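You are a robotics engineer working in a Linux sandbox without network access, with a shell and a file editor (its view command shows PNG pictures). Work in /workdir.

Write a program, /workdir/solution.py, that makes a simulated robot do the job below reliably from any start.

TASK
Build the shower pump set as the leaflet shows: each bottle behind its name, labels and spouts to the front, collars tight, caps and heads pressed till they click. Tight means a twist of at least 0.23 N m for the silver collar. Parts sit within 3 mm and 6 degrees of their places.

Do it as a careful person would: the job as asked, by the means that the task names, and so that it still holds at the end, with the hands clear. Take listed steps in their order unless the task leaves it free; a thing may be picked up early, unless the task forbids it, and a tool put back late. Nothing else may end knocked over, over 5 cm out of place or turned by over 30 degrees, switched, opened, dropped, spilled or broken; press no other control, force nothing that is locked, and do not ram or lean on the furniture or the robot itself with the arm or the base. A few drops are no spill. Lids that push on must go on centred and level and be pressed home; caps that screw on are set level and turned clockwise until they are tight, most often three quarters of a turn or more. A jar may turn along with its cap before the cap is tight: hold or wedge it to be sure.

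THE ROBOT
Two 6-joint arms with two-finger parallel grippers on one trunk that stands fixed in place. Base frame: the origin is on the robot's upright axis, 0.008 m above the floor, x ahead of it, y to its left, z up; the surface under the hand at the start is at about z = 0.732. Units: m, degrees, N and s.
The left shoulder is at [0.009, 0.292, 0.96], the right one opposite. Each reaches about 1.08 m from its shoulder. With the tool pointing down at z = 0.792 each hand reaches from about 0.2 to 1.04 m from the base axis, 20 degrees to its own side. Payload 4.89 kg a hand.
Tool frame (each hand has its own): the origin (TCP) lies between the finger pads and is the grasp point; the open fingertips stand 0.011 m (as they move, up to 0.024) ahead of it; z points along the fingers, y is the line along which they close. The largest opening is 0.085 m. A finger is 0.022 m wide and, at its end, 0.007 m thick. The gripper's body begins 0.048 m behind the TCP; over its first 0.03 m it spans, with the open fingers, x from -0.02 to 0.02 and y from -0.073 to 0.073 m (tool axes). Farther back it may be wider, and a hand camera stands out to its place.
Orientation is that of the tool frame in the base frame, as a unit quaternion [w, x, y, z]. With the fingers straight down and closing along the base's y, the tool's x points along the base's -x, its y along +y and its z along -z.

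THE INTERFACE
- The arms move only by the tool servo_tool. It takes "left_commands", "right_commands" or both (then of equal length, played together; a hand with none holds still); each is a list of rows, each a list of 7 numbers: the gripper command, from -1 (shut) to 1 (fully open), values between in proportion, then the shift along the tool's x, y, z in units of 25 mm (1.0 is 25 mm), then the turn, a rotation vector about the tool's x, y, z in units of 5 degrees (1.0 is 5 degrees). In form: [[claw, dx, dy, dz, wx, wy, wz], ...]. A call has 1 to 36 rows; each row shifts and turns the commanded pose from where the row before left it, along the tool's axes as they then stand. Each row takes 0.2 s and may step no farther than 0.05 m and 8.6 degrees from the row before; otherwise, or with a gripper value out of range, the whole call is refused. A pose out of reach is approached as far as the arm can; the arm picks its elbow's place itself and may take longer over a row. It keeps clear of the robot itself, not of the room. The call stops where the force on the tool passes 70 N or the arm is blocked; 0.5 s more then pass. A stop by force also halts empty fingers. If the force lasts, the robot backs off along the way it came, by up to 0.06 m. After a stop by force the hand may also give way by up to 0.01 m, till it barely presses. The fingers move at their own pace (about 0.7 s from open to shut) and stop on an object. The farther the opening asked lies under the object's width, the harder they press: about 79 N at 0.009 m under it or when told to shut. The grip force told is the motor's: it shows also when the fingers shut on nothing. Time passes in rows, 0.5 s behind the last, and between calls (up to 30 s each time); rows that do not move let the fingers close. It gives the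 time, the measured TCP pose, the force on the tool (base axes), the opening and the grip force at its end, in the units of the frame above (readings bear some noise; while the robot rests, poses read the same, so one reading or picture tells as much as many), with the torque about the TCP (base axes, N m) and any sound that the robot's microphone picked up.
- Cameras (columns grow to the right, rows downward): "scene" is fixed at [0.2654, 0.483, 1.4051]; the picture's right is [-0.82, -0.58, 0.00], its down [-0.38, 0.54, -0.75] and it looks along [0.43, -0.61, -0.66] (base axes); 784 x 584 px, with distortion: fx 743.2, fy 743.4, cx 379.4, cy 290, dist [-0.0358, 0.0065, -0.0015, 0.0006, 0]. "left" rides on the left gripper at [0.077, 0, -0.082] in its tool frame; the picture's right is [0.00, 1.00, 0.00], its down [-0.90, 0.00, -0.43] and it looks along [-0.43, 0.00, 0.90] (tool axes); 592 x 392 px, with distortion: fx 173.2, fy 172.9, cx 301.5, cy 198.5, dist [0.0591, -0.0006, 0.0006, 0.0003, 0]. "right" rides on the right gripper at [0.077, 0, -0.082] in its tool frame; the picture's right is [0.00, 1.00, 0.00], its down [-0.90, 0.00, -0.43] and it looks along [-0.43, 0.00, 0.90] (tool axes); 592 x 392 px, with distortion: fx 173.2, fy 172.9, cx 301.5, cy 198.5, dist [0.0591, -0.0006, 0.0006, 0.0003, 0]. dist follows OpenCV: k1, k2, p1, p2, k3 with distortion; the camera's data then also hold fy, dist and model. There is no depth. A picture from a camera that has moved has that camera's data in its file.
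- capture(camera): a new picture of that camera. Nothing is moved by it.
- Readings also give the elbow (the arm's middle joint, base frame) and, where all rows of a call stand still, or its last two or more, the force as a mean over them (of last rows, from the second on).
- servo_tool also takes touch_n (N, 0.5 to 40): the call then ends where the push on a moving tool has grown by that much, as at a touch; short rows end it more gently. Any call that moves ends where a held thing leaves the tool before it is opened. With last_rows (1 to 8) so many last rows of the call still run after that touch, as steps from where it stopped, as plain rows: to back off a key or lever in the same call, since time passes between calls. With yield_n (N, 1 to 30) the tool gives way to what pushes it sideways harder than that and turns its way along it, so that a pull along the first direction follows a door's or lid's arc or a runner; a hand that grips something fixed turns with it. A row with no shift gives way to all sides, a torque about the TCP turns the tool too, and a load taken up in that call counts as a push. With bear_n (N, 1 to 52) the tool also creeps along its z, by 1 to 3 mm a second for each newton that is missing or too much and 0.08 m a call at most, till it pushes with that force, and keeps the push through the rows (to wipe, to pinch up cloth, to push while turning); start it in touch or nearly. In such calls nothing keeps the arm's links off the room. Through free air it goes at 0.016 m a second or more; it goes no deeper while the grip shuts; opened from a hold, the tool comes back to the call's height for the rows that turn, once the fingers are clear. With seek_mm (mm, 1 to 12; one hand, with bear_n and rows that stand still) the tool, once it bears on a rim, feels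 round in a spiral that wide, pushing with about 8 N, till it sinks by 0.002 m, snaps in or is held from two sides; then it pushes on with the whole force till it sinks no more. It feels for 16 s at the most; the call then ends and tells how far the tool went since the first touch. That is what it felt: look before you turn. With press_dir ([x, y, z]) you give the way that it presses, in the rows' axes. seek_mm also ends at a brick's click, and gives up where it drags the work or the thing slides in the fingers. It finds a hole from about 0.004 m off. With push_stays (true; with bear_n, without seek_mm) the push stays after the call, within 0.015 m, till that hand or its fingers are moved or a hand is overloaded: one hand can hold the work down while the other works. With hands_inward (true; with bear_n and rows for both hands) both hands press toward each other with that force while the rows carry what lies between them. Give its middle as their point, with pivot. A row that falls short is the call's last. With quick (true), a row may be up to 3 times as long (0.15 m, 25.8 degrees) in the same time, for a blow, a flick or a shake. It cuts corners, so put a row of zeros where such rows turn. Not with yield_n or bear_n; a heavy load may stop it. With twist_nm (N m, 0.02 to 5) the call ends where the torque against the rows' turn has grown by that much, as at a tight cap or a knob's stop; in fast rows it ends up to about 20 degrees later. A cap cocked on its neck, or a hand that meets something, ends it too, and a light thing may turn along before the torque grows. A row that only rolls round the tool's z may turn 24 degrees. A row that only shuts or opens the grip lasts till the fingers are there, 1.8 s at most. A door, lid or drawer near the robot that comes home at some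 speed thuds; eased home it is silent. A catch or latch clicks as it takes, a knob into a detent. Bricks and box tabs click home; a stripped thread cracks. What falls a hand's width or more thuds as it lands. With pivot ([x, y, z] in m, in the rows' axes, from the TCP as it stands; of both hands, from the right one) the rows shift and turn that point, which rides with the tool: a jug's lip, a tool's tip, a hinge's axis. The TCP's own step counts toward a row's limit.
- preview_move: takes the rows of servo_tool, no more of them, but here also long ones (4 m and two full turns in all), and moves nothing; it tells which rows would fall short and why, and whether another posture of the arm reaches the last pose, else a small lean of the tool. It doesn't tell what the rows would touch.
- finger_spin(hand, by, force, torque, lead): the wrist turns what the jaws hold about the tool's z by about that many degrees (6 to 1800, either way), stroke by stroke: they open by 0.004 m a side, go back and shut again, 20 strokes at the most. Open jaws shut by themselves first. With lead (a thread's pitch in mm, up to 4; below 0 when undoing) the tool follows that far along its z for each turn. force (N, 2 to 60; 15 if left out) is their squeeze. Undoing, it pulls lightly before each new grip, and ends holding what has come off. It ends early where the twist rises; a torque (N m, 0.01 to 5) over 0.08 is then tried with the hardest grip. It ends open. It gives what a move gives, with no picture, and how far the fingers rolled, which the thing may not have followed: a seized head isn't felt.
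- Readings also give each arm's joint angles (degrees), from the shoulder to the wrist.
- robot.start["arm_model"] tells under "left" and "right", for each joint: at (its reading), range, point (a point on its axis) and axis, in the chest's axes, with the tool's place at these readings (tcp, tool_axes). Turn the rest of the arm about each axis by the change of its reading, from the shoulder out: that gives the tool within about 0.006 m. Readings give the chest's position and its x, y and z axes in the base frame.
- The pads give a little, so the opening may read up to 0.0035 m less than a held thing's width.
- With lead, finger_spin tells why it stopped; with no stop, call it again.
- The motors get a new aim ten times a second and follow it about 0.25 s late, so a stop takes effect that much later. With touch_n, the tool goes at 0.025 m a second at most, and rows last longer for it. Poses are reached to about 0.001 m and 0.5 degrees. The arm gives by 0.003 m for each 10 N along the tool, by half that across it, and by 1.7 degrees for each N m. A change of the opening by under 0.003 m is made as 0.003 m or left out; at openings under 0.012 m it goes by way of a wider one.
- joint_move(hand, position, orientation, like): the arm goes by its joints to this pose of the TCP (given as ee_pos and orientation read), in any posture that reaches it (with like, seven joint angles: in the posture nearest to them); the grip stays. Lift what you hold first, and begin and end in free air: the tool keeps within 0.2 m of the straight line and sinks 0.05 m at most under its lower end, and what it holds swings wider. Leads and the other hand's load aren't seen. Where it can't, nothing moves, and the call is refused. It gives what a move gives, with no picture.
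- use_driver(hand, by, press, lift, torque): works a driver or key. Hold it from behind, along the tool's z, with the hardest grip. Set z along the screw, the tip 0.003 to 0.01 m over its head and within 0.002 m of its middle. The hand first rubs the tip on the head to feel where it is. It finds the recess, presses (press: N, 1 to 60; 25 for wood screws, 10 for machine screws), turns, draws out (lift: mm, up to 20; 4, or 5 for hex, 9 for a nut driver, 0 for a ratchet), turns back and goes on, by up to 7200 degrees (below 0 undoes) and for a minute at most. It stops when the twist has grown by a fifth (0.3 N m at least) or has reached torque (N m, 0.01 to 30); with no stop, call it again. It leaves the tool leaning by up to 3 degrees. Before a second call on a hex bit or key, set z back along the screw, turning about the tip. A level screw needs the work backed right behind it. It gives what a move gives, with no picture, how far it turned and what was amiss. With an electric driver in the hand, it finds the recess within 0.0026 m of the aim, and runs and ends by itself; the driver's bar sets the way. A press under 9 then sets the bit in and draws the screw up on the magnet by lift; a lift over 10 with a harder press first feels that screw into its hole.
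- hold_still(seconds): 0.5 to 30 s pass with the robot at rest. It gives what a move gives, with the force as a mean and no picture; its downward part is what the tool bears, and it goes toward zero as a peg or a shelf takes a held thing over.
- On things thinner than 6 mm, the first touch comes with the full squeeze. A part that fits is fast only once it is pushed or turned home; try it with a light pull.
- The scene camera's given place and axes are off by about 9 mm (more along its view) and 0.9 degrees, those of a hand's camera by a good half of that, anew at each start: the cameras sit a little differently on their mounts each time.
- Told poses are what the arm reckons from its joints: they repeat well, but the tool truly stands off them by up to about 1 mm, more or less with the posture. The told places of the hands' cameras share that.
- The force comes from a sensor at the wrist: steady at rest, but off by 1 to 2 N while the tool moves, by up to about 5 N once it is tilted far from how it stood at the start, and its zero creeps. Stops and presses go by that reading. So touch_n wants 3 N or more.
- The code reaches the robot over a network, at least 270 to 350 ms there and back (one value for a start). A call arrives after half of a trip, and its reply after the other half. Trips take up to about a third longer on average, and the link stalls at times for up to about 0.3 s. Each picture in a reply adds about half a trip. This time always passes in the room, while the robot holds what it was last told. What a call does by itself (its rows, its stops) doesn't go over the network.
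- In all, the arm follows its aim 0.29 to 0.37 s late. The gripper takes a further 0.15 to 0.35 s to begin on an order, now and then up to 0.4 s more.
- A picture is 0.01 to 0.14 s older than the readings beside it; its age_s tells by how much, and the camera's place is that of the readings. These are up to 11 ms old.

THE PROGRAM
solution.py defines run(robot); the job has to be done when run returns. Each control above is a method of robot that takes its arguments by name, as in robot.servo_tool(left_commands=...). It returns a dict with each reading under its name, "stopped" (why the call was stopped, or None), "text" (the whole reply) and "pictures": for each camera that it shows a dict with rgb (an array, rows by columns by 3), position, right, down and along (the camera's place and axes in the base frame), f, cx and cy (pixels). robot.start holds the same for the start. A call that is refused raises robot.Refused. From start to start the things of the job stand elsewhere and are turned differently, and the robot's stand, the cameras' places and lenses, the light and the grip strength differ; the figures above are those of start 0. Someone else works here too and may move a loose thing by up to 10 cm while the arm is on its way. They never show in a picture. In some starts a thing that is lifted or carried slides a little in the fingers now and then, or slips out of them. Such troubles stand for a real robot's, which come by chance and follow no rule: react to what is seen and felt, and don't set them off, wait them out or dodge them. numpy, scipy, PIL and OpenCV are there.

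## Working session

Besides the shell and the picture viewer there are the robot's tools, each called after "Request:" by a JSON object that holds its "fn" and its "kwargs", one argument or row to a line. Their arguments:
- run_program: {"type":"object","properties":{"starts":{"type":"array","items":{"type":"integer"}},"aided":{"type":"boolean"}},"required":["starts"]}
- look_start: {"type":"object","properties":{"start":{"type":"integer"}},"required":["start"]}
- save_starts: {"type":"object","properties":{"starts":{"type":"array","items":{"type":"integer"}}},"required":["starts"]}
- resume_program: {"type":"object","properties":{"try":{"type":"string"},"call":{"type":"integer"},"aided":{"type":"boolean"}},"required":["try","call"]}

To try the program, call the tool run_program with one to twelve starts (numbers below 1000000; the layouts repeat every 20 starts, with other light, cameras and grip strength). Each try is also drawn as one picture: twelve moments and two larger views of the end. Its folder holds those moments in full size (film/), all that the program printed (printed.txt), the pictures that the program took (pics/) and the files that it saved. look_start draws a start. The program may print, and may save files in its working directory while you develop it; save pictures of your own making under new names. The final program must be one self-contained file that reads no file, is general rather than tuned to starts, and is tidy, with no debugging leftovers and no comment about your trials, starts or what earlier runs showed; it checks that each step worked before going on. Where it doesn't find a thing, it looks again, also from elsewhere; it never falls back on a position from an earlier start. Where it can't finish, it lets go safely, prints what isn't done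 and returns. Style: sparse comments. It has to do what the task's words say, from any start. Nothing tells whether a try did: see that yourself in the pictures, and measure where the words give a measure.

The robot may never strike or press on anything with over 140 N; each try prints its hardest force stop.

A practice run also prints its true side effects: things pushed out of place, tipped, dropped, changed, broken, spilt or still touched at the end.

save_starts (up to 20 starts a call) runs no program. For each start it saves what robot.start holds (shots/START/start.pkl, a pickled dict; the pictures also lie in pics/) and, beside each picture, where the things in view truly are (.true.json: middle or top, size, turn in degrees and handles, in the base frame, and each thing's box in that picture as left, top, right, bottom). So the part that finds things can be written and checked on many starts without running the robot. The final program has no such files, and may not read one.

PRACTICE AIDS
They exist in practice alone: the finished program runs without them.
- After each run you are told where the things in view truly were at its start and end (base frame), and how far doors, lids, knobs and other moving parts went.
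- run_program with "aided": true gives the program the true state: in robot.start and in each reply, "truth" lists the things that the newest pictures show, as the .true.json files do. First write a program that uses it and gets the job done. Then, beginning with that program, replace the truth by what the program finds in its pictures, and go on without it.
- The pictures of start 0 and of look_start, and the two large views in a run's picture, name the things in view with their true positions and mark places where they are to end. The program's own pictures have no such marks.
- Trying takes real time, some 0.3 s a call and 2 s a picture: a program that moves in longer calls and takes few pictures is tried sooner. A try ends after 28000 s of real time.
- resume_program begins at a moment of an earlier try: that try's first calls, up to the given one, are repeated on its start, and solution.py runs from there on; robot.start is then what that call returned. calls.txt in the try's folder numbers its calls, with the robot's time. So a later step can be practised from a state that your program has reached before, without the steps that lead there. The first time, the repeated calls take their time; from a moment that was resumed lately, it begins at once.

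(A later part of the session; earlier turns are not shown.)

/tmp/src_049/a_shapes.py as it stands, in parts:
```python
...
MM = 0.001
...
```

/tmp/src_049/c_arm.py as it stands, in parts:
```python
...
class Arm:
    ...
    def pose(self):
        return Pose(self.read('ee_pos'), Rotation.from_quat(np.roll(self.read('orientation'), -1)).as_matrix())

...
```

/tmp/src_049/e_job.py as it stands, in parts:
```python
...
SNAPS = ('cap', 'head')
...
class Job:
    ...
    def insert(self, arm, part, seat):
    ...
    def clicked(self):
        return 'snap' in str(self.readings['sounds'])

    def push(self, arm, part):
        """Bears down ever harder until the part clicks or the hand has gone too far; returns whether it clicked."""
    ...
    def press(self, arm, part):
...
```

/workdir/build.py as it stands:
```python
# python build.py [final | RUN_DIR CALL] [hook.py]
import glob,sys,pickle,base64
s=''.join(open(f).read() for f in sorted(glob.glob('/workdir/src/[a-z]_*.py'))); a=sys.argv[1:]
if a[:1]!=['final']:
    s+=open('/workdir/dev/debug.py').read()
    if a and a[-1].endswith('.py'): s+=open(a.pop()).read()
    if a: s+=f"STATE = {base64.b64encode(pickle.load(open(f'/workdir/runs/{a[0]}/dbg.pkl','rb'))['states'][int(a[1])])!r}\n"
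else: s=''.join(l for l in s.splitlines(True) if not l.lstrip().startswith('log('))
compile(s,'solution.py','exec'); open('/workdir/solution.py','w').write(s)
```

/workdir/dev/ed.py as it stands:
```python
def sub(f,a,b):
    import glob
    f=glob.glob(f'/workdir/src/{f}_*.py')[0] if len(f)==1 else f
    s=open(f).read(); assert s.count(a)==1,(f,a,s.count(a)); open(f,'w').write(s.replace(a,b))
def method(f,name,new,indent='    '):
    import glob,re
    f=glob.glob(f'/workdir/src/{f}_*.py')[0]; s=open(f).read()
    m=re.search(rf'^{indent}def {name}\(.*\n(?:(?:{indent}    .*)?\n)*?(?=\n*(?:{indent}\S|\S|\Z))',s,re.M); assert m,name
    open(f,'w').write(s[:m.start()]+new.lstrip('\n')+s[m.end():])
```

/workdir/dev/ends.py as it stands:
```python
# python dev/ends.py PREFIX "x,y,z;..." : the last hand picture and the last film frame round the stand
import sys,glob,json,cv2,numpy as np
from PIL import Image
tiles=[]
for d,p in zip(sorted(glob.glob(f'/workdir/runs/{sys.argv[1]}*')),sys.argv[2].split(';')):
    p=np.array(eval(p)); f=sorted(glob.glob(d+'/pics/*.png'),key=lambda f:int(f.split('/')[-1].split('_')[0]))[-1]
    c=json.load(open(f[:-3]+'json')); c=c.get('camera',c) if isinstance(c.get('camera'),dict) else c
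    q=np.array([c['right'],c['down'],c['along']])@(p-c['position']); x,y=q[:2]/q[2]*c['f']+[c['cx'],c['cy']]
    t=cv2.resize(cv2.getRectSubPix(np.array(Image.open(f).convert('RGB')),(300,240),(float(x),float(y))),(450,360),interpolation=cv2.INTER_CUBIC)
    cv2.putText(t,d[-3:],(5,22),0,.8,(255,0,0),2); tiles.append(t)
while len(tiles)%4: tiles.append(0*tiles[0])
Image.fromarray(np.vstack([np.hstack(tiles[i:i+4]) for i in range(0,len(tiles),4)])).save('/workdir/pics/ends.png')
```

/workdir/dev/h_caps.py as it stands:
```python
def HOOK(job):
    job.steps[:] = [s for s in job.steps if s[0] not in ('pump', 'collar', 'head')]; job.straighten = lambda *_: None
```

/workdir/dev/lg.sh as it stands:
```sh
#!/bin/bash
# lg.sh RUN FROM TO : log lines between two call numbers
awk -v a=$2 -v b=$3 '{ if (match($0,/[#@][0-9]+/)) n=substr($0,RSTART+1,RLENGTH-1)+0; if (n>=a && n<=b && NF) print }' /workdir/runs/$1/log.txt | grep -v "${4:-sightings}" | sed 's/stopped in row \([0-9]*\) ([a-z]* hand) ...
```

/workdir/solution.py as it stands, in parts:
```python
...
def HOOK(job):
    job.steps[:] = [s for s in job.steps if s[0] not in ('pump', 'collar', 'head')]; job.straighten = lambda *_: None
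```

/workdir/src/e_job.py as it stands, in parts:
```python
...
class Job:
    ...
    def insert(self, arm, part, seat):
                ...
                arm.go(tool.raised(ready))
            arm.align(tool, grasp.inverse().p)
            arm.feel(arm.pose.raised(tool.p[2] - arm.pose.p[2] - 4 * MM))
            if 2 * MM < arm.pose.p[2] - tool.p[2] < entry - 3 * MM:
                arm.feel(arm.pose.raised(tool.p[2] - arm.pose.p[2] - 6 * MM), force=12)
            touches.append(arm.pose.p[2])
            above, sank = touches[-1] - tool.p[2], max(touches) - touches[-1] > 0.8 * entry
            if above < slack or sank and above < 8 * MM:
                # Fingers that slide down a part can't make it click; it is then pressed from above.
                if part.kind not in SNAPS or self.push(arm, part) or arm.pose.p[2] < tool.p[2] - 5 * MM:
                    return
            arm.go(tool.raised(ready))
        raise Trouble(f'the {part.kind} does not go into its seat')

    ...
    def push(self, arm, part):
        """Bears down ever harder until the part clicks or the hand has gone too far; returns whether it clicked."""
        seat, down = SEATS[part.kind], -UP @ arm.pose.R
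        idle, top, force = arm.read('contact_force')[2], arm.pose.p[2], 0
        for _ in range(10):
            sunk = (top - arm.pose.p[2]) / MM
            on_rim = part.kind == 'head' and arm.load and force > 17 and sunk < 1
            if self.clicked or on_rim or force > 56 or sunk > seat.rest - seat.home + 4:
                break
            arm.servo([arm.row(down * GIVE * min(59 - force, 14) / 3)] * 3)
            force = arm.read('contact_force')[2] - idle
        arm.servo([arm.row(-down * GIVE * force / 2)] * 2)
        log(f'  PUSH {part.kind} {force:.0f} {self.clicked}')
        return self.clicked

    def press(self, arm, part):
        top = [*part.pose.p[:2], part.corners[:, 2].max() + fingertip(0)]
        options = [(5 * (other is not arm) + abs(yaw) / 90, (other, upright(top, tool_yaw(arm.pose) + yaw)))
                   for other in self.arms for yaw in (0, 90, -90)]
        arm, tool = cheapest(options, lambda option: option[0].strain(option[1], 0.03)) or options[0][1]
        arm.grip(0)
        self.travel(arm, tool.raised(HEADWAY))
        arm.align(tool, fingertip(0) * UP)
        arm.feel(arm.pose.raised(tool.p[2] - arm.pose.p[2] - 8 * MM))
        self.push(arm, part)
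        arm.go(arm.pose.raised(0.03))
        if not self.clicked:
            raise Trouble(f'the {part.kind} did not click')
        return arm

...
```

Request:
{"fn": "run_program", "kwargs": {
  "starts": [192],
  "aided": true
}}

```text
start 192: the program ran to its end; ended at 527 s after 220 calls; force stops 0; side effects: none; picture: runs/051_start192/film.png
truly, at the start (base frame, m): pump stand middle [0.766, -0.197, 0.802], turned 75.0 degrees; black drip tray middle [0.554, -0.218, 0.745], turned 53.0 degrees; drip grate middle [0.422, -0.416, 0.748], turned 41.0 degrees; shampoo refill bottle middle [0.85, 0.079, 0.796], turned -102.0 degrees; white pump middle [0.762, -0.417, 0.823], turned -111.0 degrees; conditioner refill bottle middle [0.743, -0.015, 0.796], turned -119.0 degrees; white pump middle [0.746, -0.457, 0.823], turned -111.0 degrees; body wash refill bottle middle [0.779, 0.076, 0.796], turned -104.0 degrees; white pump middle [0.73, -0.498, 0.823], turned -111.0 degrees; bamboo top plate middle [0.513, 0.166, 0.742], turned -109.0 degrees; silver collar middle [0.665, -0.048, 0.745], turned -62.0 degrees; black pump head middle [0.565, -0.344, 0.747], turned -82.0 degrees; silver collar middle [0.657, 0.028, 0.745], turned -98.0 degrees; black pump head middle [0.645, -0.387, 0.747], turned -93.0 degrees; silver collar middle [0.65, 0.132, 0.745], turned 14.0 degrees; black pump head middle [0.615, -0.474, 0.747], turned -81.0 degrees
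truly, at the end (base frame, m): pump stand middle [0.516, -0.159, 0.802], turned 76.0 degrees; black drip tray middle [0.551, -0.168, 0.759], turned 76.0 degrees; drip grate middle [0.55, -0.167, 0.766], turned -104.0 degrees; shampoo refill bottle middle [0.471, -0.209, 0.81], turned 76.0 degrees; white pump middle [0.762, -0.417, 0.823], turned -111.0 degrees; conditioner refill bottle middle [0.485, -0.152, 0.81], turned 76.0 degrees; white pump middle [0.746, -0.457, 0.823], turned -111.0 degrees; body wash refill bottle middle [0.499, -0.093, 0.81], turned 78.0 degrees; white pump middle [0.73, -0.498, 0.823], turned -111.0 degrees; bamboo top plate middle [0.484, -0.151, 0.851], turned -104.0 degrees; silver collar middle [0.665, -0.048, 0.745], turned -62.0 degrees; black pump head middle [0.565, -0.344, 0.747], turned -82.0 degrees; silver collar middle [0.657, 0.028, 0.745], turned -98.0 degrees; black pump head middle [0.645, -0.387, 0.747], turned -93.0 degrees; silver collar middle [0.65, 0.132, 0.745], turned 14.0 degrees; black pump head middle [0.615, -0.474, 0.747], turned -81.0 degrees
```

```bash
cd /workdir && n=$(grep "^== install.*cap 0" runs/051_start192/log.txt | head -1 | grep -o "@[0-9]*" | tr -d @); dev/lg.sh 051_start192 $n 400 "sightings\|align\|fit\|travel\|park" | cut -c1-110 | head -90
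```

```text
OFF plate -0.0 0.1 0.0 0.3
== install @148 cap 0
pick @148 right cap 543.8 -463.1 737.2 y1 t0 [0.0 0.0 28.2 y-45 t180]
#153 t396 r go n16 g28 -> 544.0 -463.4 800.6 y136.1 F 0.2 -1.1 0.4 T 0.01 gap 27.5/0  
#154 t398 r feel n8 g28 -> 544.4 -462.7 765.6 y135.6 F 1.0 -0.9 0.6 T 0.01 gap 27.5/0  
#156 t400 r grip n1 g9 -> 544.4 -462.8 765.6 y135.6 F 1.4 -0.7 0.9 T 0.01 gap 18.0/23  
insert @156 right cap 544.2 -462.6 737.2 y1 t0 [-105.4 32.6 120.3 y-60 t0]
#159 t407 r go n2 g9 -> 458.9 -254.3 906.1 y150.2 F 0.7 -1.2 0.2 T 0.0 gap 18.0/23  
#164 t414 r feel n9 g9 -> 457.9 -253.3 886.0 y150.1 F 0.7 -1.2 1.4 T 0.01 gap 18.0/23 STOP9 touch
#165 t416 r push n3 g9 -> 458.2 -253.2 885.9 y150.1 F -0.6 -1.3 11.2 T 0.01 gap 18.0/24  
#166 t417 r push n3 g9 -> 459.0 -253.3 885.0 y150.2 F -3.1 -2.6 19.6 T 0.0 gap 18.0/24  
#167 t419 r push n3 g9 -> 459.1 -253.4 881.4 y150.2 F -1.6 -2.4 20.4 T 0.0 gap 18.0/24  
#168 t420 r push n3 g9 -> 459.4 -253.8 880.0 y150.2 F -3.7 -2.7 27.9 T 0.01 gap 18.0/23  
#169 t422 r push n2 g9 -> 459.4 -253.8 880.1 y150.2 F 0.9 -1.8 7.9 T 0.0 gap 18.0/23  
PUSH cap 26 False
release @169 right
#170 t424 r grip n1 g26 -> 459.4 -253.7 880.3 y150.2 F 0.5 -1.2 0.9 T -0.01 gap 25.5/0  
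#171 t426 r go n3 g26 -> 458.0 -253.8 911.4 y150.1 F 0.6 -1.7 -0.7 T -0.01 gap 25.5/0  
inspect @171 right cap 459.5 -253.6 851.6 y15 t0 [-105.4 32.6 120.3 y-60 t0]
OFF cap -0.0 -0.0 0.0 -0.3
press @172 right cap 458.5 -253.1 857.6 y15 t0
#173 t428 r grip n1 g0 -> 458.1 -253.8 911.3 y150.1 F 0.5 -1.7 -0.8 T -0.01 gap 0.0/25  
#176 t435 r feel n12 g0 -> 458.6 -252.7 901.3 y150.1 F 0.8 -0.6 1.8 T 0.0 gap 0.0/23 STOP11 touch
#177 t437 r push n3 g0 -> 458.8 -253.0 901.2 y150.2 F -1.5 0.7 11.5 T 0.0 gap 0.0/21  
#178 t438 r push n3 g0 -> 458.7 -252.8 901.1 y150.1 F -1.9 -1.3 21.1 T 0.0 gap 0.0/21  
#179 t440 r push n3 g0 -> 458.7 -252.8 900.9 y150.1 F -4.4 -2.1 31.7 T 0.01 gap 0.0/21  
#180 t441 r push n3 g0 -> 458.4 -252.8 899.9 y150.1 F -6.0 -2.2 40.2 T -0.02 gap 0.0/21  snap
#181 t443 r push n2 g0 -> 458.0 -252.9 900.1 y150.1 F -2.0 -1.6 11.6 T -0.02 gap 0.0/20  
PUSH cap 38 True
#182 t444 r go n3 g0 -> 458.1 -253.0 925.8 y150.1 F -0.2 -0.9 0.5 T -0.02 gap 0.0/25  
inspect @182 right cap 458.5 -253.1 857.6 y15 t0 [-105.4 32.6 118.9 y-60 t0]
OFF cap 0.0 0.0 0.0 -0.3
== install @183 cap 1
pick @183 left cap 701.0 225.6 737.2 y-1 t0 [0.0 0.0 28.2 y105 t180]
#188 t468 l go n16 g28 -> 700.8 227.4 800.3 y-75.8 F 0.8 -0.2 0.3 T 0.0 gap 28.0/0  
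#189 t470 l feel n7 g28 -> 700.4 226.9 766.1 y-75.3 F 0.1 -0.1 0.2 T 0.01 gap 28.0/0  
#191 t472 l grip n1 g9 -> 700.5 226.9 766.0 y-75.3 F 0.3 -0.2 0.3 T 0.01 gap 18.0/27  
insert @191 left cap 700.7 226.3 737.2 y-1 t0 [105.4 32.6 120.3 y180 t0]
#194 t481 l go n2 g9 -> 511.3 -50.5 906.6 y-179.1 F 0.2 1.0 -0.1 T 0.01 gap 18.0/27  
#198 t487 l feel n9 g9 -> 511.2 -49.6 886.5 y-179.0 F 0.6 -0.2 0.4 T 0.01 gap 18.0/27 STOP9 touch
#199 t489 l push n3 g9 -> 511.3 -49.7 886.4 y-179.0 F -0.5 0.6 8.2 T 0.01 gap 18.0/27  
#200 t490 l push n3 g9 -> 511.4 -49.9 886.3 y-179.0 F -0.1 3.0 16.4 T 0.01 gap 18.0/28  
#201 t492 l push n3 g9 -> 511.5 -49.8 884.6 y-179.0 F -0.9 4.1 22.5 T 0.01 gap 18.0/28  
#202 t493 l push n3 g9 -> 511.7 -50.0 880.6 y-179.0 F -0.9 4.2 23.2 T 0.01 gap 18.0/28  
#203 t495 l push n2 g9 -> 511.7 -50.0 880.4 y-179.0 F 1.3 1.4 9.8 T 0.01 gap 18.0/27  
PUSH cap 23 False
release @203 left
#204 t497 l grip n1 g26 -> 511.6 -49.9 880.4 y-179.0 F 0.0 0.5 0.1 T 0.0 gap 26.5/0  
#205 t498 l go n3 g26 -> 510.5 -49.8 911.0 y-179.0 F 0.1 0.5 -1.0 T -0.01 gap 26.5/0  
inspect @205 left cap 511.3 -49.8 851.6 y-104 t0 [105.4 32.6 120.3 y180 t0]
OFF cap 0.0 -0.0 0.0 0.0
press @206 left cap 510.8 -49.6 857.5 y-104 t0
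#207 t500 l grip n1 g0 -> 510.4 -49.8 910.9 y-179.0 F 0.2 0.6 -1.0 T -0.01 gap 0.0/22  
#212 t509 l feel n11 g0 -> 511.5 -49.8 901.2 y-179.0 F 0.8 0.3 0.1 T 0.0 gap 0.0/23 STOP10 touch
#213 t511 l push n3 g0 -> 511.4 -50.0 901.1 y-179.0 F 1.0 1.7 8.4 T 0.0 gap 0.0/21  
#214 t512 l push n3 g0 -> 511.6 -50.1 901.0 y-179.0 F -0.7 3.1 16.8 T 0.0 gap 0.0/21  
#215 t514 l push n3 g0 -> 511.8 -50.0 900.8 y-179.0 F -1.8 4.5 25.7 T 0.01 gap 0.0/21  
#216 t516 l push n3 g0 -> 511.8 -49.6 900.1 y-179.0 F -3.3 6.2 33.9 T -0.01 gap 0.0/21  snap
#217 t517 l push n2 g0 -> 511.6 -49.5 900.2 y-179.0 F -0.2 3.0 13.0 T 0.0 gap 0.0/21  
PUSH cap 34 True
#218 t519 l go n3 g0 -> 510.5 -49.6 924.1 y-179.0 F 0.0 0.9 -0.5 T -0.01 gap 0.0/22  
inspect @218 left cap 510.8 -49.6 857.5 y-104 t0 [105.4 32.6 118.9 y180 t0]
OFF cap -0.0 -0.0 0.0 0.1
cpu 51
```

```bash
cd /workdir && cat > /tmp/ed5.py <<'EOF'
import sys; sys.path.insert(0,'dev')
from ed import *
sub('e',"""                # Fingers that slide down a part can't make it click; it is then pressed from above.
                if part.kind not in SNAPS or self.push(arm, part) or arm.pose.p[2] < tool.p[2] - 5 * MM:
                    return
""","""                if part.kind in SNAPS:
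                    self.push(arm, part)
                # A head that neither clicks nor sinks stands on the rim of its stem.
                if part.kind != 'head' or self.clicked or arm.pose.p[2] < tool.p[2] - 5 * MM:
                    return
""")
sub('e',"""the hand has gone too far; returns whether it clicked.\"\"\"""","""the hand has gone too far.\"\"\"""")
sub('e',"""{self.clicked}')
        return self.clicked
""","""{self.clicked}')
""")
sub('e',"""    def press(self, arm, part):
""","""    def press(self, arm, part):
        \"\"\"Presses a part home from above, for when the fingers slide down it before it clicks.\"\"\"
""")
EOF
python /tmp/ed5.py && grep -n "self.push(" src/*.py && python build.py 051_start192 148 dev/h_caps.py
```

```text
src/e_job.py:525:                    self.push(arm, part)
src/e_job.py:600:        self.push(arm, part)
```

Request:
{"fn": "resume_program", "kwargs": {
  "try": "051_start192",
  "call": 148
}}

```text
start 192: the program ran to its end; ended at 530 s after 67 calls; force stops 0; side effects: none; picture: runs/052_start192/film.png
truly, at the start (base frame, m): pump stand middle [0.766, -0.197, 0.802], turned 75.0 degrees; black drip tray middle [0.554, -0.218, 0.745], turned 53.0 degrees; drip grate middle [0.422, -0.416, 0.748], turned 41.0 degrees; shampoo refill bottle middle [0.85, 0.079, 0.796], turned -102.0 degrees; white pump middle [0.762, -0.417, 0.823], turned -111.0 degrees; conditioner refill bottle middle [0.743, -0.015, 0.796], turned -119.0 degrees; white pump middle [0.746, -0.457, 0.823], turned -111.0 degrees; body wash refill bottle middle [0.779, 0.076, 0.796], turned -104.0 degrees; white pump middle [0.73, -0.498, 0.823], turned -111.0 degrees; bamboo top plate middle [0.513, 0.166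, 0.742], turned -109.0 degrees; silver collar middle [0.665, -0.048, 0.745], turned -62.0 degrees; black pump head middle [0.565, -0.344, 0.747], turned -82.0 degrees; silver collar middle [0.657, 0.028, 0.745], turned -98.0 degrees; black pump head middle [0.645, -0.387, 0.747], turned -93.0 degrees; silver collar middle [0.65, 0.132, 0.745], turned 14.0 degrees; black pump head middle [0.615, -0.474, 0.747], turned -81.0 degrees
truly, at the end (base frame, m): pump stand middle [0.516, -0.159, 0.802], turned 76.0 degrees; black drip tray middle [0.551, -0.168, 0.759], turned 76.0 degrees; drip grate middle [0.55, -0.167, 0.766], turned -104.0 degrees; shampoo refill bottle middle [0.471, -0.209, 0.81], turned 76.0 degrees; white pump middle [0.762, -0.417, 0.823], turned -111.0 degrees; conditioner refill bottle middle [0.485, -0.152, 0.81], turned 76.0 degrees; white pump middle [0.746, -0.457, 0.823], turned -111.0 degrees; body wash refill bottle middle [0.499, -0.093, 0.81], turned 78.0 degrees; white pump middle [0.73, -0.498, 0.823], turned -111.0 degrees; bamboo top plate middle [0.484, -0.151, 0.851], turned -104.0 degrees; silver collar middle [0.665, -0.048, 0.745], turned -62.0 degrees; black pump head middle [0.565, -0.344, 0.747], turned -82.0 degrees; silver collar middle [0.657, 0.028, 0.745], turned -98.0 degrees; black pump head middle [0.645, -0.387, 0.747], turned -93.0 degrees; silver collar middle [0.65, 0.132, 0.745], turned 14.0 degrees; black pump head middle [0.615, -0.474, 0.747], turned -81.0 degrees
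```

```bash
cd /workdir && grep "PUSH\|OFF\|TROUBLE" runs/052_start192/log.txt; python build.py final && rm -rf /tmp/src_053 && cp -r src /tmp/src_053 && awk 'length>120' solution.py; grep -c "pickle\|HOOK\|truth" solution.py; tail -14 solution.py; md5sum solution.py
```

```text
  PUSH cap 25 False
  OFF cap 0.0 0.0 0.0 -0.0
  PUSH cap 37 True
  OFF cap 0.0 0.0 -0.0 -0.0
  PUSH cap 22 False
  OFF cap -0.0 -0.0 -0.0 -0.1
  PUSH cap 32 True
  OFF cap -0.0 0.0 -0.0 -0.1
0
            self.persist(lambda _: self.straighten(head))


def run(robot):
    job = Job(robot)
    try:
        job.work()
    except Exception as trouble:
        print(f'Stopped: {trouble}.')
    if job.steps:
        print('Not fitted:', ', '.join(f'{kind} {slot + 1}' for kind, slot in job.steps))
    for step, arm in itertools.product((job.put_back, job.let_go, job.park), job.arms):
        with contextlib.suppress(Trouble, robot.Refused):
            step(arm)
eadbfdd27691bee258be938a0696bd6c  solution.py
```

Request:
{"fn": "run_program", "kwargs": {
  "starts": [196,197,198,199,200,201,202,203,204,205,206,207]
}}

```text
start 196: the program ran to its end; ended at 987 s after 408 calls; force stops 0; side effects: none; picture: runs/053_start196/film.png
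truly, at the start (base frame, m): pump stand middle [0.771, -0.193, 0.811], turned -78.0 degrees; black drip tray middle [0.517, -0.101, 0.75], turned 35.0 degrees; drip grate middle [0.429, -0.434, 0.754], turned 108.0 degrees; shampoo refill bottle middle [0.806, 0.156, 0.805], turned -87.0 degrees; white pump middle [0.813, -0.402, 0.834], turned -100.0 degrees; conditioner refill bottle middle [0.848, -0.009, 0.805], turned -71.0 degrees; white pump middle [0.805, -0.447, 0.834], turned -100.0 degrees; body wash refill bottle middle [0.82, 0.067, 0.805], turned 174.0 degrees; white pump middle [0.797, -0.493, 0.834], turned -100.0 degrees; bamboo top plate middle [0.553, 0.118, 0.747], turned -66.0 degrees; silver collar middle [0.761, 0.002, 0.75], turned -85.0 degrees; black pump head middle [0.595, -0.219, 0.752], turned -86.0 degrees; silver collar middle [0.677, 0.004, 0.75], turned -60.0 degrees; black pump head middle [0.519, -0.308, 0.752], turned -86.0 degrees; silver collar middle [0.701, 0.099, 0.75], turned -79.0 degrees; black pump head middle [0.664, -0.387, 0.752], turned 145.0 degrees
truly, at the end (base frame, m): pump stand middle [0.44, -0.039, 0.811], turned -78.0 degrees; black drip tray middle [0.404, -0.046, 0.765], turned 102.0 degrees; drip grate middle [0.404, -0.047, 0.772], turned -79.0 degrees; shampoo refill bottle middle [0.461, 0.029, 0.819], turned -79.0 degrees; white pump middle [0.461, 0.029, 0.846], turned 144.0 degrees; conditioner refill bottle middle [0.474, -0.032, 0.819], turned -80.0 degrees; white pump middle [0.474, -0.032, 0.846], turned -172.0 degrees; body wash refill bottle middle [0.487, -0.093, 0.819], turned -79.0 degrees; white pump middle [0.486, -0.094, 0.846], turned -173.0 degrees; bamboo top plate middle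 [0.474, -0.032, 0.863], turned -78.0 degrees; silver collar middle [0.487, -0.093, 0.88], turned 165.0 degrees; black pump head middle [0.444, 0.026, 0.921], turned -78.0 degrees; silver collar middle [0.461, 0.029, 0.88], turned -58.0 degrees; black pump head middle [0.456, -0.036, 0.921], turned -78.0 degrees; silver collar middle [0.474, -0.032, 0.88], turned -71.0 degrees; black pump head middle [0.469, -0.097, 0.921], turned -78.0 degrees

start 197: the program ran to its end; ended at 1154 s after 481 calls; force stops 1, the hardest at 70 N; side effects: none; picture: runs/053_start197/film.png
truly, at the start (base frame, m): pump stand middle [0.724, -0.067, 0.811], turned -100.0 degrees; black drip tray middle [0.452, -0.178, 0.755], turned -105.0 degrees; drip grate middle [0.584, -0.12, 0.758], turned -87.0 degrees; shampoo refill bottle middle [0.74, 0.327, 0.806], turned 110.0 degrees; white pump middle [0.758, -0.261, 0.833], turned -96.0 degrees; conditioner refill bottle middle [0.789, 0.131, 0.806], turned -118.0 degrees; white pump middle [0.753, -0.304, 0.833], turned -96.0 degrees; body wash refill bottle middle [0.71, 0.182, 0.806], turned -84.0 degrees; white pump middle [0.749, -0.346, 0.833], turned -96.0 degrees; bamboo top plate middle [0.483, 0.113, 0.751], turned -110.0 degrees; silver collar middle [0.592, 0.024, 0.754], turned -86.0 degrees; black pump head middle [0.647, -0.239, 0.756], turned -87.0 degrees; silver collar middle [0.582, 0.185, 0.754], turned -81.0 degrees; black pump head middle [0.589, -0.313, 0.756], turned -107.0 degrees; silver collar middle [0.662, 0.239, 0.754], turned -84.0 degrees; black pump head middle [0.66, -0.376, 0.756], turned 131.0 degrees
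truly, at the end (base frame, m): pump stand middle [0.695, -0.025, 0.811], turned -115.0 degrees; black drip tray middle [0.663, -0.011, 0.768], turned -114.0 degrees; drip grate middle [0.664, -0.011, 0.775], turned 66.0 degrees; shampoo refill bottle middle [0.749, 0.015, 0.819], turned -116.0 degrees; white pump middle [0.75, 0.015, 0.844], turned 6.0 degrees; conditioner refill bottle middle [0.726, -0.038, 0.819], turned -115.0 degrees; white pump middle [0.726, -0.038, 0.844], turned 132.0 degrees; body wash refill bottle middle [0.701, -0.093, 0.819], turned -115.0 degrees; white pump middle [0.701, -0.093, 0.844], turned 177.0 degrees; bamboo top plate middle [0.725, -0.039, 0.86], turned -114.0 degrees; silver collar middle [0.749, 0.015, 0.877], turned -104.0 degrees; black pump head middle [0.734, 0.022, 0.915], turned -115.0 degrees; silver collar middle [0.726, -0.038, 0.877], turned -61.0 degrees; black pump head middle [0.71, -0.031, 0.915], turned -115.0 degrees; silver collar middle [0.701, -0.093, 0.877], turned -105.0 degrees; black pump head middle [0.685, -0.086, 0.915], turned -115.0 degrees

start 198: the program ran to its end; ended at 1142 s after 455 calls; force stops 0; side effects: none; picture: runs/053_start198/film.png
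truly, at the start (base frame, m): pump stand middle [0.69, -0.117, 0.809], turned -117.0 degrees; black drip tray middle [0.423, -0.203, 0.751], turned 92.0 degrees; drip grate middle [0.442, -0.449, 0.755], turned -53.0 degrees; shampoo refill bottle middle [0.806, 0.203, 0.804], turned 16.0 degrees; white pump middle [0.753, -0.319, 0.831], turned -99.0 degrees; conditioner refill bottle middle [0.721, 0.073, 0.804], turned -99.0 degrees; white pump middle [0.746, -0.363, 0.831], turned -99.0 degrees; body wash refill bottle middle [0.717, 0.179, 0.804], turned -85.0 degrees; white pump middle [0.738, -0.407, 0.831], turned -99.0 degrees; bamboo top plate middle [0.415, 0.034, 0.748], turned -54.0 degrees; silver collar middle [0.548, 0.009, 0.751], turned -80.0 degrees; black pump head middle [0.506, -0.171, 0.753], turned -99.0 degrees; silver collar middle [0.616, 0.072, 0.751], turned -45.0 degrees; black pump head middle [0.548, -0.294, 0.753], turned -114.0 degrees; silver collar middle [0.574, 0.206, 0.751], turned -101.0 degrees; black pump head middle [0.586, -0.417, 0.753], turned -50.0 degrees
truly, at the end (base frame, m): pump stand middle [0.65, -0.114, 0.809], turned -103.0 degrees; black drip tray middle [0.616, -0.106, 0.765], turned -103.0 degrees; drip grate middle [0.615, -0.106, 0.772], turned -102.0 degrees; shampoo refill bottle middle [0.695, -0.062, 0.818], turned -103.0 degrees; white pump middle [0.695, -0.062, 0.843], turned 138.0 degrees; conditioner refill bottle middle [0.682, -0.12, 0.818], turned -103.0 degrees; white pump middle [0.682, -0.12, 0.843], turned 169.0 degrees; body wash refill bottle middle [0.669, -0.181, 0.818], turned -103.0 degrees; white pump middle [0.669, -0.181, 0.843], turned 166.0 degrees; bamboo top plate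 middle [0.682, -0.121, 0.86], turned 77.0 degrees; silver collar middle [0.682, -0.12, 0.877], turned 174.0 degrees; black pump head middle [0.679, -0.058, 0.916], turned -102.0 degrees; silver collar middle [0.695, -0.062, 0.877], turned 58.0 degrees; black pump head middle [0.665, -0.116, 0.916], turned -103.0 degrees; silver collar middle [0.669, -0.181, 0.877], turned 91.0 degrees; black pump head middle [0.652, -0.177, 0.916], turned -103.0 degrees

start 199: the program ran to its end; ended at 1119 s after 462 calls; force stops 0; side effects: none; picture: runs/053_start199/film.png
truly, at the start (base frame, m): pump stand middle [0.696, 0.022, 0.796], turned -179.0 degrees; black drip tray middle [0.562, 0.155, 0.741], turned 178.0 degrees; drip grate middle [0.55, -0.152, 0.745], turned 177.0 degrees; shampoo refill bottle middle [0.89, 0.282, 0.791], turned -9.0 degrees; white pump middle [0.791, -0.198, 0.817], turned -107.0 degrees; conditioner refill bottle middle [0.802, 0.149, 0.791], turned -109.0 degrees; white pump middle [0.779, -0.238, 0.817], turned -107.0 degrees; body wash refill bottle middle [0.885, 0.193, 0.791], turned -15.0 degrees; white pump middle [0.766, -0.278, 0.817], turned -107.0 degrees; bamboo top plate middle [0.506, 0.324, 0.738], turned 57.0 degrees; silver collar middle [0.699, 0.145, 0.741], turned -103.0 degrees; black pump head middle [0.594, -0.207, 0.743], turned -104.0 degrees; silver collar middle [0.619, 0.219, 0.741], turned -89.0 degrees; black pump head middle [0.61, -0.252, 0.743], turned -92.0 degrees; silver collar middle [0.711, 0.199, 0.741], turned -105.0 degrees; black pump head middle [0.619, -0.36, 0.743], turned -93.0 degrees
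truly, at the end (base frame, m): pump stand middle [0.696, 0.022, 0.796], turned -179.0 degrees; black drip tray middle [0.696, 0.055, 0.754], turned -179.0 degrees; drip grate middle [0.696, 0.055, 0.761], turned -179.0 degrees; shampoo refill bottle middle [0.755, -0.009, 0.804], turned -179.0 degrees; white pump middle [0.754, -0.009, 0.828], turned 94.0 degrees; conditioner refill bottle middle [0.697, -0.009, 0.804], turned -179.0 degrees; white pump middle [0.697, -0.009, 0.828], turned 92.0 degrees; body wash refill bottle middle [0.64, -0.01, 0.804], turned -179.0 degrees; white pump middle [0.64, -0.011, 0.828], turned 93.0 degrees; bamboo top plate middle [0.696, -0.009, 0.844], turned 1.0 degrees; silver collar middle [0.755, -0.009, 0.86], turned -130.0 degrees; black pump head middle [0.64, 0.006, 0.897], turned -179.0 degrees; silver collar middle [0.64, -0.01, 0.859], turned -56.0 degrees; black pump head middle [0.697, 0.007, 0.897], turned -179.0 degrees; silver collar middle [0.697, -0.009, 0.859], turned -137.0 degrees; black pump head middle [0.754, 0.008, 0.897], turned -179.0 degrees

start 200: the program ran to its end; ended at 1042 s after 435 calls; force stops 0; side effects: none; picture: runs/053_start200/film.png
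truly, at the start (base frame, m): pump stand middle [0.683, -0.176, 0.8], turned -96.0 degrees; black drip tray middle [0.54, -0.152, 0.74], turned -97.0 degrees; drip grate middle [0.442, -0.186, 0.744], turned 110.0 degrees; shampoo refill bottle middle [0.758, 0.195, 0.795], turned -87.0 degrees; white pump middle [0.736, -0.392, 0.823], turned -115.0 degrees; conditioner refill bottle middle [0.761, -0.009, 0.795], turned -94.0 degrees; white pump middle [0.717, -0.433, 0.823], turned -115.0 degrees; body wash refill bottle middle [0.76, 0.1, 0.795], turned -128.0 degrees; white pump middle [0.698, -0.475, 0.823], turned -115.0 degrees; bamboo top plate middle [0.516, 0.093, 0.737], turned 120.0 degrees; silver collar middle [0.696, 0.016, 0.74], turned -84.0 degrees; black pump head middle [0.567, -0.339, 0.742], turned -56.0 degrees; silver collar middle [0.644, 0.051, 0.74], turned -96.0 degrees; black pump head middle [0.543, -0.393, 0.742], turned -88.0 degrees; silver collar middle [0.672, 0.12, 0.74], turned 11.0 degrees; black pump head middle [0.582, -0.472, 0.742], turned -129.0 degrees
truly, at the end (base frame, m): pump stand middle [0.44, -0.175, 0.8], turned -97.0 degrees; black drip tray middle [0.405, -0.172, 0.755], turned -97.0 degrees; drip grate middle [0.405, -0.171, 0.762], turned 83.0 degrees; shampoo refill bottle middle [0.481, -0.117, 0.809], turned -97.0 degrees; white pump middle [0.481, -0.116, 0.835], turned 168.0 degrees; conditioner refill bottle middle [0.475, -0.179, 0.809], turned -97.0 degrees; white pump middle [0.475, -0.178, 0.835], turned 143.0 degrees; body wash refill bottle middle [0.467, -0.242, 0.809], turned -96.0 degrees; white pump middle [0.467, -0.241, 0.835], turned -179.0 degrees; bamboo top plate middle [0.474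, -0.179, 0.852], turned -97.0 degrees; silver collar middle [0.475, -0.179, 0.869], turned -120.0 degrees; black pump head middle [0.464, -0.114, 0.91], turned -97.0 degrees; silver collar middle [0.481, -0.117, 0.869], turned 169.0 degrees; black pump head middle [0.457, -0.176, 0.91], turned -96.0 degrees; silver collar middle [0.467, -0.242, 0.869], turned -88.0 degrees; black pump head middle [0.45, -0.239, 0.91], turned -96.0 degrees

start 201: the program ran to its end; ended at 948 s after 405 calls; force stops 0; side effects: none; picture: runs/053_start201/film.png
truly, at the start (base frame, m): pump stand middle [0.817, -0.067, 0.812], turned -76.0 degrees; black drip tray middle [0.649, 0.008, 0.754], turned 92.0 degrees; drip grate middle [0.645, -0.263, 0.757], turned -95.0 degrees; shampoo refill bottle middle [0.795, 0.324, 0.806], turned -120.0 degrees; white pump middle [0.912, -0.281, 0.834], turned -84.0 degrees; conditioner refill bottle middle [0.831, 0.137, 0.806], turned -77.0 degrees; white pump middle [0.917, -0.325, 0.834], turned -84.0 degrees; body wash refill bottle middle [0.832, 0.246, 0.806], turned -71.0 degrees; white pump middle [0.922, -0.369, 0.834], turned -84.0 degrees; bamboo top plate middle [0.92, 0.164, 0.75], turned 95.0 degrees; silver collar middle [0.753, 0.116, 0.753], turned -82.0 degrees; black pump head middle [0.82, -0.241, 0.755], turned -84.0 degrees; silver collar middle [0.667, 0.162, 0.753], turned -83.0 degrees; black pump head middle [0.726, -0.283, 0.755], turned -70.0 degrees; silver collar middle [0.621, 0.231, 0.753], turned 19.0 degrees; black pump head middle [0.767, -0.356, 0.755], turned -100.0 degrees
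truly, at the end (base frame, m): pump stand middle [0.636, -0.054, 0.812], turned -76.0 degrees; black drip tray middle [0.602, -0.063, 0.767], turned 104.0 degrees; drip grate middle [0.601, -0.062, 0.775], turned -76.0 degrees; shampoo refill bottle middle [0.653, 0.013, 0.82], turned -76.0 degrees; white pump middle [0.668, -0.045, 0.846], turned -77.0 degrees; conditioner refill bottle middle [0.668, -0.045, 0.82], turned -76.0 degrees; white pump middle [0.654, 0.013, 0.846], turned -80.0 degrees; body wash refill bottle middle [0.684, -0.105, 0.82], turned -77.0 degrees; white pump middle [0.683, -0.105, 0.846], turned -99.0 degrees; bamboo top plate middle [0.668, -0.046, 0.862], turned -76.0 degrees; silver collar middle [0.653, 0.013, 0.879], turned 87.0 degrees; black pump head middle [0.667, -0.109, 0.919], turned -77.0 degrees; silver collar middle [0.668, -0.045, 0.879], turned 59.0 degrees; black pump head middle [0.637, 0.009, 0.919], turned -77.0 degrees; silver collar middle [0.684, -0.105, 0.879], turned -172.0 degrees; black pump head middle [0.651, -0.049, 0.919], turned -77.0 degrees

start 202: the program ran to its end; ended at 1216 s after 493 calls; force stops 0; side effects: none; picture: runs/053_start202/film.png
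truly, at the start (base frame, m): pump stand middle [0.783, 0.115, 0.821], turned 9.0 degrees; black drip tray middle [0.531, -0.15, 0.759], turned -155.0 degrees; drip grate middle [0.663, -0.327, 0.763], turned 5.0 degrees; shampoo refill bottle middle [0.831, 0.37, 0.815], turned -87.0 degrees; white pump middle [0.875, -0.096, 0.844], turned -81.0 degrees; conditioner refill bottle middle [0.809, 0.253, 0.815], turned -102.0 degrees; white pump middle [0.882, -0.143, 0.844], turned -81.0 degrees; body wash refill bottle middle [0.75, 0.354, 0.815], turned 31.0 degrees; white pump middle [0.89, -0.189, 0.844], turned -81.0 degrees; bamboo top plate middle [0.492, 0.15, 0.755], turned -134.0 degrees; silver collar middle [0.718, 0.268, 0.758], turned 142.0 degrees; black pump head middle [0.639, -0.036, 0.76], turned -117.0 degrees; silver collar middle [0.658, 0.295, 0.758], turned -168.0 degrees; black pump head middle [0.725, -0.122, 0.76], turned -59.0 degrees; silver collar middle [0.592, 0.32, 0.758], turned -102.0 degrees; black pump head middle [0.673, -0.24, 0.76], turned -100.0 degrees
truly, at the end (base frame, m): pump stand middle [0.531, -0.206, 0.821], turned 84.0 degrees; black drip tray middle [0.568, -0.21, 0.774], turned 84.0 degrees; drip grate middle [0.567, -0.211, 0.781], turned 83.0 degrees; shampoo refill bottle middle [0.489, -0.267, 0.829], turned 82.0 degrees; white pump middle [0.503, -0.138, 0.857], turned -127.0 degrees; conditioner refill bottle middle [0.495, -0.202, 0.829], turned 84.0 degrees; white pump middle [0.495, -0.202, 0.857], turned 89.0 degrees; body wash refill bottle middle [0.503, -0.138, 0.829], turned 82.0 degrees; white pump middle [0.489, -0.267, 0.857], turned -160.0 degrees; bamboo top plate middle [0.495, -0.203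, 0.874], turned 84.0 degrees; silver collar middle [0.489, -0.267, 0.892], turned 5.0 degrees; black pump head middle [0.507, -0.269, 0.934], turned 84.0 degrees; silver collar middle [0.495, -0.202, 0.892], turned 78.0 degrees; black pump head middle [0.521, -0.14, 0.934], turned 84.0 degrees; silver collar middle [0.503, -0.138, 0.892], turned 147.0 degrees; black pump head middle [0.513, -0.204, 0.935], turned 84.0 degrees

start 203: the program ran to its end; ended at 1333 s after 540 calls; force stops 2, the hardest at 81 N; side effects: none; picture: runs/053_start203/film.png
truly, at the start (base frame, m): pump stand middle [0.847, 0.115, 0.817], turned 96.0 degrees; black drip tray middle [0.535, 0.153, 0.755], turned 28.0 degrees; drip grate middle [0.592, -0.009, 0.758], turned -111.0 degrees; shampoo refill bottle middle [0.835, 0.487, 0.811], turned -96.0 degrees; white pump middle [0.882, -0.094, 0.84], turned -95.0 degrees; conditioner refill bottle middle [0.816, 0.297, 0.811], turned -139.0 degrees; white pump middle [0.878, -0.141, 0.84], turned -95.0 degrees; body wash refill bottle middle [0.808, 0.388, 0.811], turned 134.0 degrees; white pump middle [0.874, -0.188, 0.84], turned -95.0 degrees; bamboo top plate middle [0.577, 0.403, 0.751], turned 99.0 degrees; silver collar middle [0.707, 0.248, 0.754], turned -76.0 degrees; black pump head middle [0.73, 0.036, 0.756], turned -65.0 degrees; silver collar middle [0.663, 0.317, 0.754], turned -88.0 degrees; black pump head middle [0.746, -0.047, 0.756], turned -121.0 degrees; silver collar middle [0.694, 0.458, 0.754], turned -63.0 degrees; black pump head middle [0.677, -0.176, 0.756], turned -81.0 degrees
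truly, at the end (base frame, m): pump stand middle [0.59, 0.051, 0.817], turned 96.0 degrees; black drip tray middle [0.627, 0.054, 0.769], turned -84.0 degrees; drip grate middle [0.627, 0.055, 0.777], turned 96.0 degrees; shampoo refill bottle middle [0.562, -0.017, 0.825], turned 96.0 degrees; conditioner refill bottle middle [0.555, 0.046, 0.825], turned 95.0 degrees; white pump middle [0.555, 0.046, 0.853], turned -156.0 degrees; body wash refill bottle middle [0.549, 0.111, 0.825], turned 96.0 degrees; white pump middle [0.562, -0.017, 0.853], turned -149.0 degrees; bamboo top plate middle [0.555, 0.047, 0.871], turned 96.0 degrees; silver collar middle [0.562, -0.017, 0.888], turned -38.0 degrees; black pump head middle [0.58, -0.015, 0.93], turned 96.0 degrees; silver collar middle [0.555, 0.046, 0.888], turned -23.0 degrees; black pump head middle [0.573, 0.048, 0.93], turned 96.0 degrees; silver collar middle [0.549, 0.111, 0.888], turned 4.0 degrees; black pump head middle [0.567, 0.113, 0.93], turned 95.0 degrees; post cap middle [0.543, 0.162, 0.887], turned 171.0 degrees

start 204: the program ran to its end; ended at 972 s after 420 calls; force stops 0; side effects: none; picture: runs/053_start204/film.png
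truly, at the start (base frame, m): pump stand middle [0.746, -0.074, 0.807], turned -89.0 degrees; black drip tray middle [0.545, -0.105, 0.744], turned -33.0 degrees; drip grate middle [0.493, -0.279, 0.748], turned 19.0 degrees; shampoo refill bottle middle [0.813, 0.315, 0.801], turned -70.0 degrees; white pump middle [0.811, -0.271, 0.831], turned -94.0 degrees; conditioner refill bottle middle [0.825, 0.109, 0.801], turned -107.0 degrees; white pump middle [0.807, -0.319, 0.831], turned -94.0 degrees; body wash refill bottle middle [0.806, 0.233, 0.801], turned -114.0 degrees; white pump middle [0.803, -0.366, 0.831], turned -94.0 degrees; bamboo top plate middle [0.543, 0.231, 0.741], turned -92.0 degrees; silver collar middle [0.752, 0.103, 0.744], turned -111.0 degrees; black pump head middle [0.694, -0.25, 0.746], turned 111.0 degrees; silver collar middle [0.608, 0.039, 0.744], turned -120.0 degrees; black pump head middle [0.667, -0.299, 0.746], turned -94.0 degrees; silver collar middle [0.655, 0.107, 0.744], turned 82.0 degrees; black pump head middle [0.634, -0.367, 0.746], turned 152.0 degrees
truly, at the end (base frame, m): pump stand middle [0.485, -0.145, 0.807], turned -88.0 degrees; black drip tray middle [0.447, -0.146, 0.759], turned 92.0 degrees; drip grate middle [0.447, -0.146, 0.767], turned -89.0 degrees; shampoo refill bottle middle [0.519, -0.077, 0.816], turned -88.0 degrees; white pump middle [0.519, -0.077, 0.844], turned -29.0 degrees; conditioner refill bottle middle [0.521, -0.143, 0.816], turned -88.0 degrees; white pump middle [0.521, -0.143, 0.844], turned 180.0 degrees; body wash refill bottle middle [0.524, -0.21, 0.816], turned -89.0 degrees; white pump middle [0.524, -0.21, 0.844], turned -170.0 degrees; bamboo top plate middle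 [0.521, -0.144, 0.862], turned -88.0 degrees; silver collar middle [0.524, -0.21, 0.88], turned -136.0 degrees; black pump head middle [0.505, -0.21, 0.923], turned -89.0 degrees; silver collar middle [0.519, -0.077, 0.88], turned 62.0 degrees; black pump head middle [0.502, -0.143, 0.923], turned -89.0 degrees; silver collar middle [0.521, -0.143, 0.88], turned -121.0 degrees; black pump head middle [0.5, -0.077, 0.923], turned -89.0 degrees
Trying again: the tray has moved.
Trying again: the tray has moved.

start 205: the program ran to its end; ended at 1058 s after 444 calls; force stops 0; side effects: none; picture: runs/053_start205/film.png
truly, at the start (base frame, m): pump stand middle [0.743, -0.001, 0.8], turned -85.0 degrees; black drip tray middle [0.537, 0.039, 0.743], turned 35.0 degrees; drip grate middle [0.863, -0.009, 0.746], turned 105.0 degrees; shampoo refill bottle middle [0.825, 0.261, 0.795], turned -82.0 degrees; white pump middle [0.858, -0.218, 0.822], turned -101.0 degrees; conditioner refill bottle middle [0.841, 0.171, 0.795], turned -60.0 degrees; white pump middle [0.849, -0.261, 0.822], turned -101.0 degrees; body wash refill bottle middle [0.74, 0.294, 0.795], turned -100.0 degrees; white pump middle [0.841, -0.304, 0.822], turned -101.0 degrees; bamboo top plate middle [0.511, 0.261, 0.739], turned 74.0 degrees; silver collar middle [0.753, 0.208, 0.742], turned 136.0 degrees; black pump head middle [0.642, -0.187, 0.744], turned -85.0 degrees; silver collar middle [0.671, 0.189, 0.742], turned -114.0 degrees; black pump head middle [0.725, -0.207, 0.744], turned -31.0 degrees; silver collar middle [0.656, 0.317, 0.742], turned -75.0 degrees; black pump head middle [0.743, -0.309, 0.744], turned -65.0 degrees
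truly, at the end (base frame, m): pump stand middle [0.695, 0.005, 0.8], turned -85.0 degrees; black drip tray middle [0.66, 0.001, 0.756], turned 95.0 degrees; drip grate middle [0.661, 0.001, 0.764], turned -85.0 degrees; shampoo refill bottle middle [0.722, 0.067, 0.808], turned -85.0 degrees; white pump middle [0.733, -0.052, 0.834], turned -50.0 degrees; conditioner refill bottle middle [0.727, 0.007, 0.808], turned -85.0 degrees; white pump middle [0.722, 0.067, 0.834], turned 176.0 degrees; body wash refill bottle middle [0.733, -0.052, 0.808], turned -85.0 degrees; white pump middle [0.727, 0.007, 0.834], turned -176.0 degrees; bamboo top plate middle [0.728, 0.008, 0.85], turned 95.0 degrees; silver collar middle [0.722, 0.067, 0.867], turned 49.0 degrees; black pump head middle [0.705, 0.066, 0.906], turned -84.0 degrees; silver collar middle [0.727, 0.007, 0.867], turned 100.0 degrees; black pump head middle [0.71, 0.006, 0.906], turned -85.0 degrees; silver collar middle [0.733, -0.052, 0.867], turned -136.0 degrees; black pump head middle [0.716, -0.053, 0.906], turned -86.0 degrees

start 206: the program ran to its end; ended at 1134 s after 460 calls; force stops 0; side effects: none; picture: runs/053_start206/film.png
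truly, at the start (base frame, m): pump stand middle [0.796, -0.121, 0.82], turned 179.0 degrees; black drip tray middle [0.591, -0.103, 0.759], turned 101.0 degrees; drip grate middle [0.59, -0.319, 0.762], turned -63.0 degrees; shampoo refill bottle middle [0.886, 0.315, 0.814], turned -56.0 degrees; white pump middle [0.802, -0.298, 0.843], turned -98.0 degrees; conditioner refill bottle middle [0.906, 0.076, 0.814], turned -111.0 degrees; white pump middle [0.796, -0.345, 0.843], turned -98.0 degrees; body wash refill bottle middle [0.914, 0.19, 0.814], turned -79.0 degrees; white pump middle [0.789, -0.391, 0.843], turned -98.0 degrees; bamboo top plate middle [0.616, 0.222, 0.755], turned -106.0 degrees; silver collar middle [0.817, 0.001, 0.758], turned 155.0 degrees; black pump head middle [0.733, -0.226, 0.76], turned -97.0 degrees; silver collar middle [0.722, 0.186, 0.758], turned -107.0 degrees; black pump head middle [0.708, -0.289, 0.76], turned -94.0 degrees; silver collar middle [0.784, 0.157, 0.758], turned 154.0 degrees; black pump head middle [0.704, -0.345, 0.76], turned -94.0 degrees
truly, at the end (base frame, m): pump stand middle [0.62, -0.054, 0.82], turned 178.0 degrees; black drip tray middle [0.621, -0.016, 0.773], turned -2.0 degrees; drip grate middle [0.621, -0.016, 0.781], turned -2.0 degrees; shampoo refill bottle middle [0.685, -0.09, 0.829], turned 178.0 degrees; white pump middle [0.684, -0.09, 0.856], turned 87.0 degrees; conditioner refill bottle middle [0.62, -0.089, 0.829], turned 178.0 degrees; white pump middle [0.621, -0.089, 0.856], turned 72.0 degrees; body wash refill bottle middle [0.556, -0.088, 0.829], turned 178.0 degrees; white pump middle [0.556, -0.088, 0.856], turned 88.0 degrees; bamboo top plate middle [0.619,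 -0.089, 0.873], turned 178.0 degrees; silver collar middle [0.685, -0.09, 0.891], turned 130.0 degrees; black pump head middle [0.685, -0.072, 0.933], turned 178.0 degrees; silver collar middle [0.62, -0.089, 0.891], turned 76.0 degrees; black pump head middle [0.621, -0.071, 0.933], turned 178.0 degrees; silver collar middle [0.556, -0.088, 0.891], turned 7.0 degrees; black pump head middle [0.556, -0.069, 0.933], turned 178.0 degrees

start 207: the program ran to its end; ended at 1141 s after 462 calls; force stops 0; side effects: none; picture: runs/053_start207/film.png
truly, at the start (base frame, m): pump stand middle [0.85, -0.064, 0.804], turned -165.0 degrees; black drip tray middle [0.664, -0.062, 0.747], turned -95.0 degrees; drip grate middle [0.551, -0.083, 0.75], turned -59.0 degrees; shampoo refill bottle middle [0.933, 0.248, 0.798], turned -123.0 degrees; white pump middle [0.84, -0.329, 0.825], turned -96.0 degrees; conditioner refill bottle middle [0.812, 0.084, 0.798], turned 138.0 degrees; white pump middle [0.835, -0.372, 0.825], turned -96.0 degrees; body wash refill bottle middle [0.894, 0.126, 0.798], turned 18.0 degrees; white pump middle [0.831, -0.415, 0.825], turned -96.0 degrees; bamboo top plate middle [0.545, 0.16, 0.744], turned 127.0 degrees; silver collar middle [0.722, 0.087, 0.746], turned -90.0 degrees; black pump head middle [0.686, -0.253, 0.748], turned -95.0 degrees; silver collar middle [0.713, 0.155, 0.746], turned -122.0 degrees; black pump head middle [0.687, -0.207, 0.748], turned -76.0 degrees; silver collar middle [0.755, 0.256, 0.746], turned -59.0 degrees; black pump head middle [0.664, -0.31, 0.748], turned -64.0 degrees
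truly, at the end (base frame, m): pump stand middle [0.65, -0.055, 0.804], turned -165.0 degrees; black drip tray middle [0.64, -0.022, 0.76], turned -165.0 degrees; drip grate middle [0.641, -0.022, 0.768], turned -165.0 degrees; shampoo refill bottle middle [0.716, -0.071, 0.812], turned -166.0 degrees; white pump middle [0.715, -0.072, 0.837], turned 103.0 degrees; conditioner refill bottle middle [0.658, -0.087, 0.812], turned -166.0 degrees; white pump middle [0.658, -0.087, 0.837], turned 100.0 degrees; body wash refill bottle middle [0.6, -0.102, 0.812], turned -165.0 degrees; white pump middle [0.6, -0.102, 0.837], turned 105.0 degrees; bamboo top plate middle [0.658, -0.086, 0.853], turned 15.0 degrees; silver collar middle [0.716, -0.071, 0.869], turned -123.0 degrees; black pump head middle [0.596, -0.085, 0.908], turned -165.0 degrees; silver collar middle [0.658, -0.087, 0.869], turned -155.0 degrees; black pump head middle [0.654, -0.07, 0.908], turned -165.0 degrees; silver collar middle [0.6, -0.102, 0.869], turned -123.0 degrees; black pump head middle [0.711, -0.055, 0.909], turned -165.0 degrees
Trying again: the collar was not gripped.
```

```bash
cd /workdir && cp solution.py /tmp/solution_053.py && python dev/ends.py 053 ".474,-.032,.863;.725,-.039,.86;.682,-.121,.86;.696,-.009,.844;.474,-.179,.852;.668,-.046,.862;.495,-.203,.874;.555,.047,.871;.521,-.144,.862;.728,.008,.85;.619,-.089,.873;.658,-.086,.853" && python build.py
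```

```text
(no output)
```

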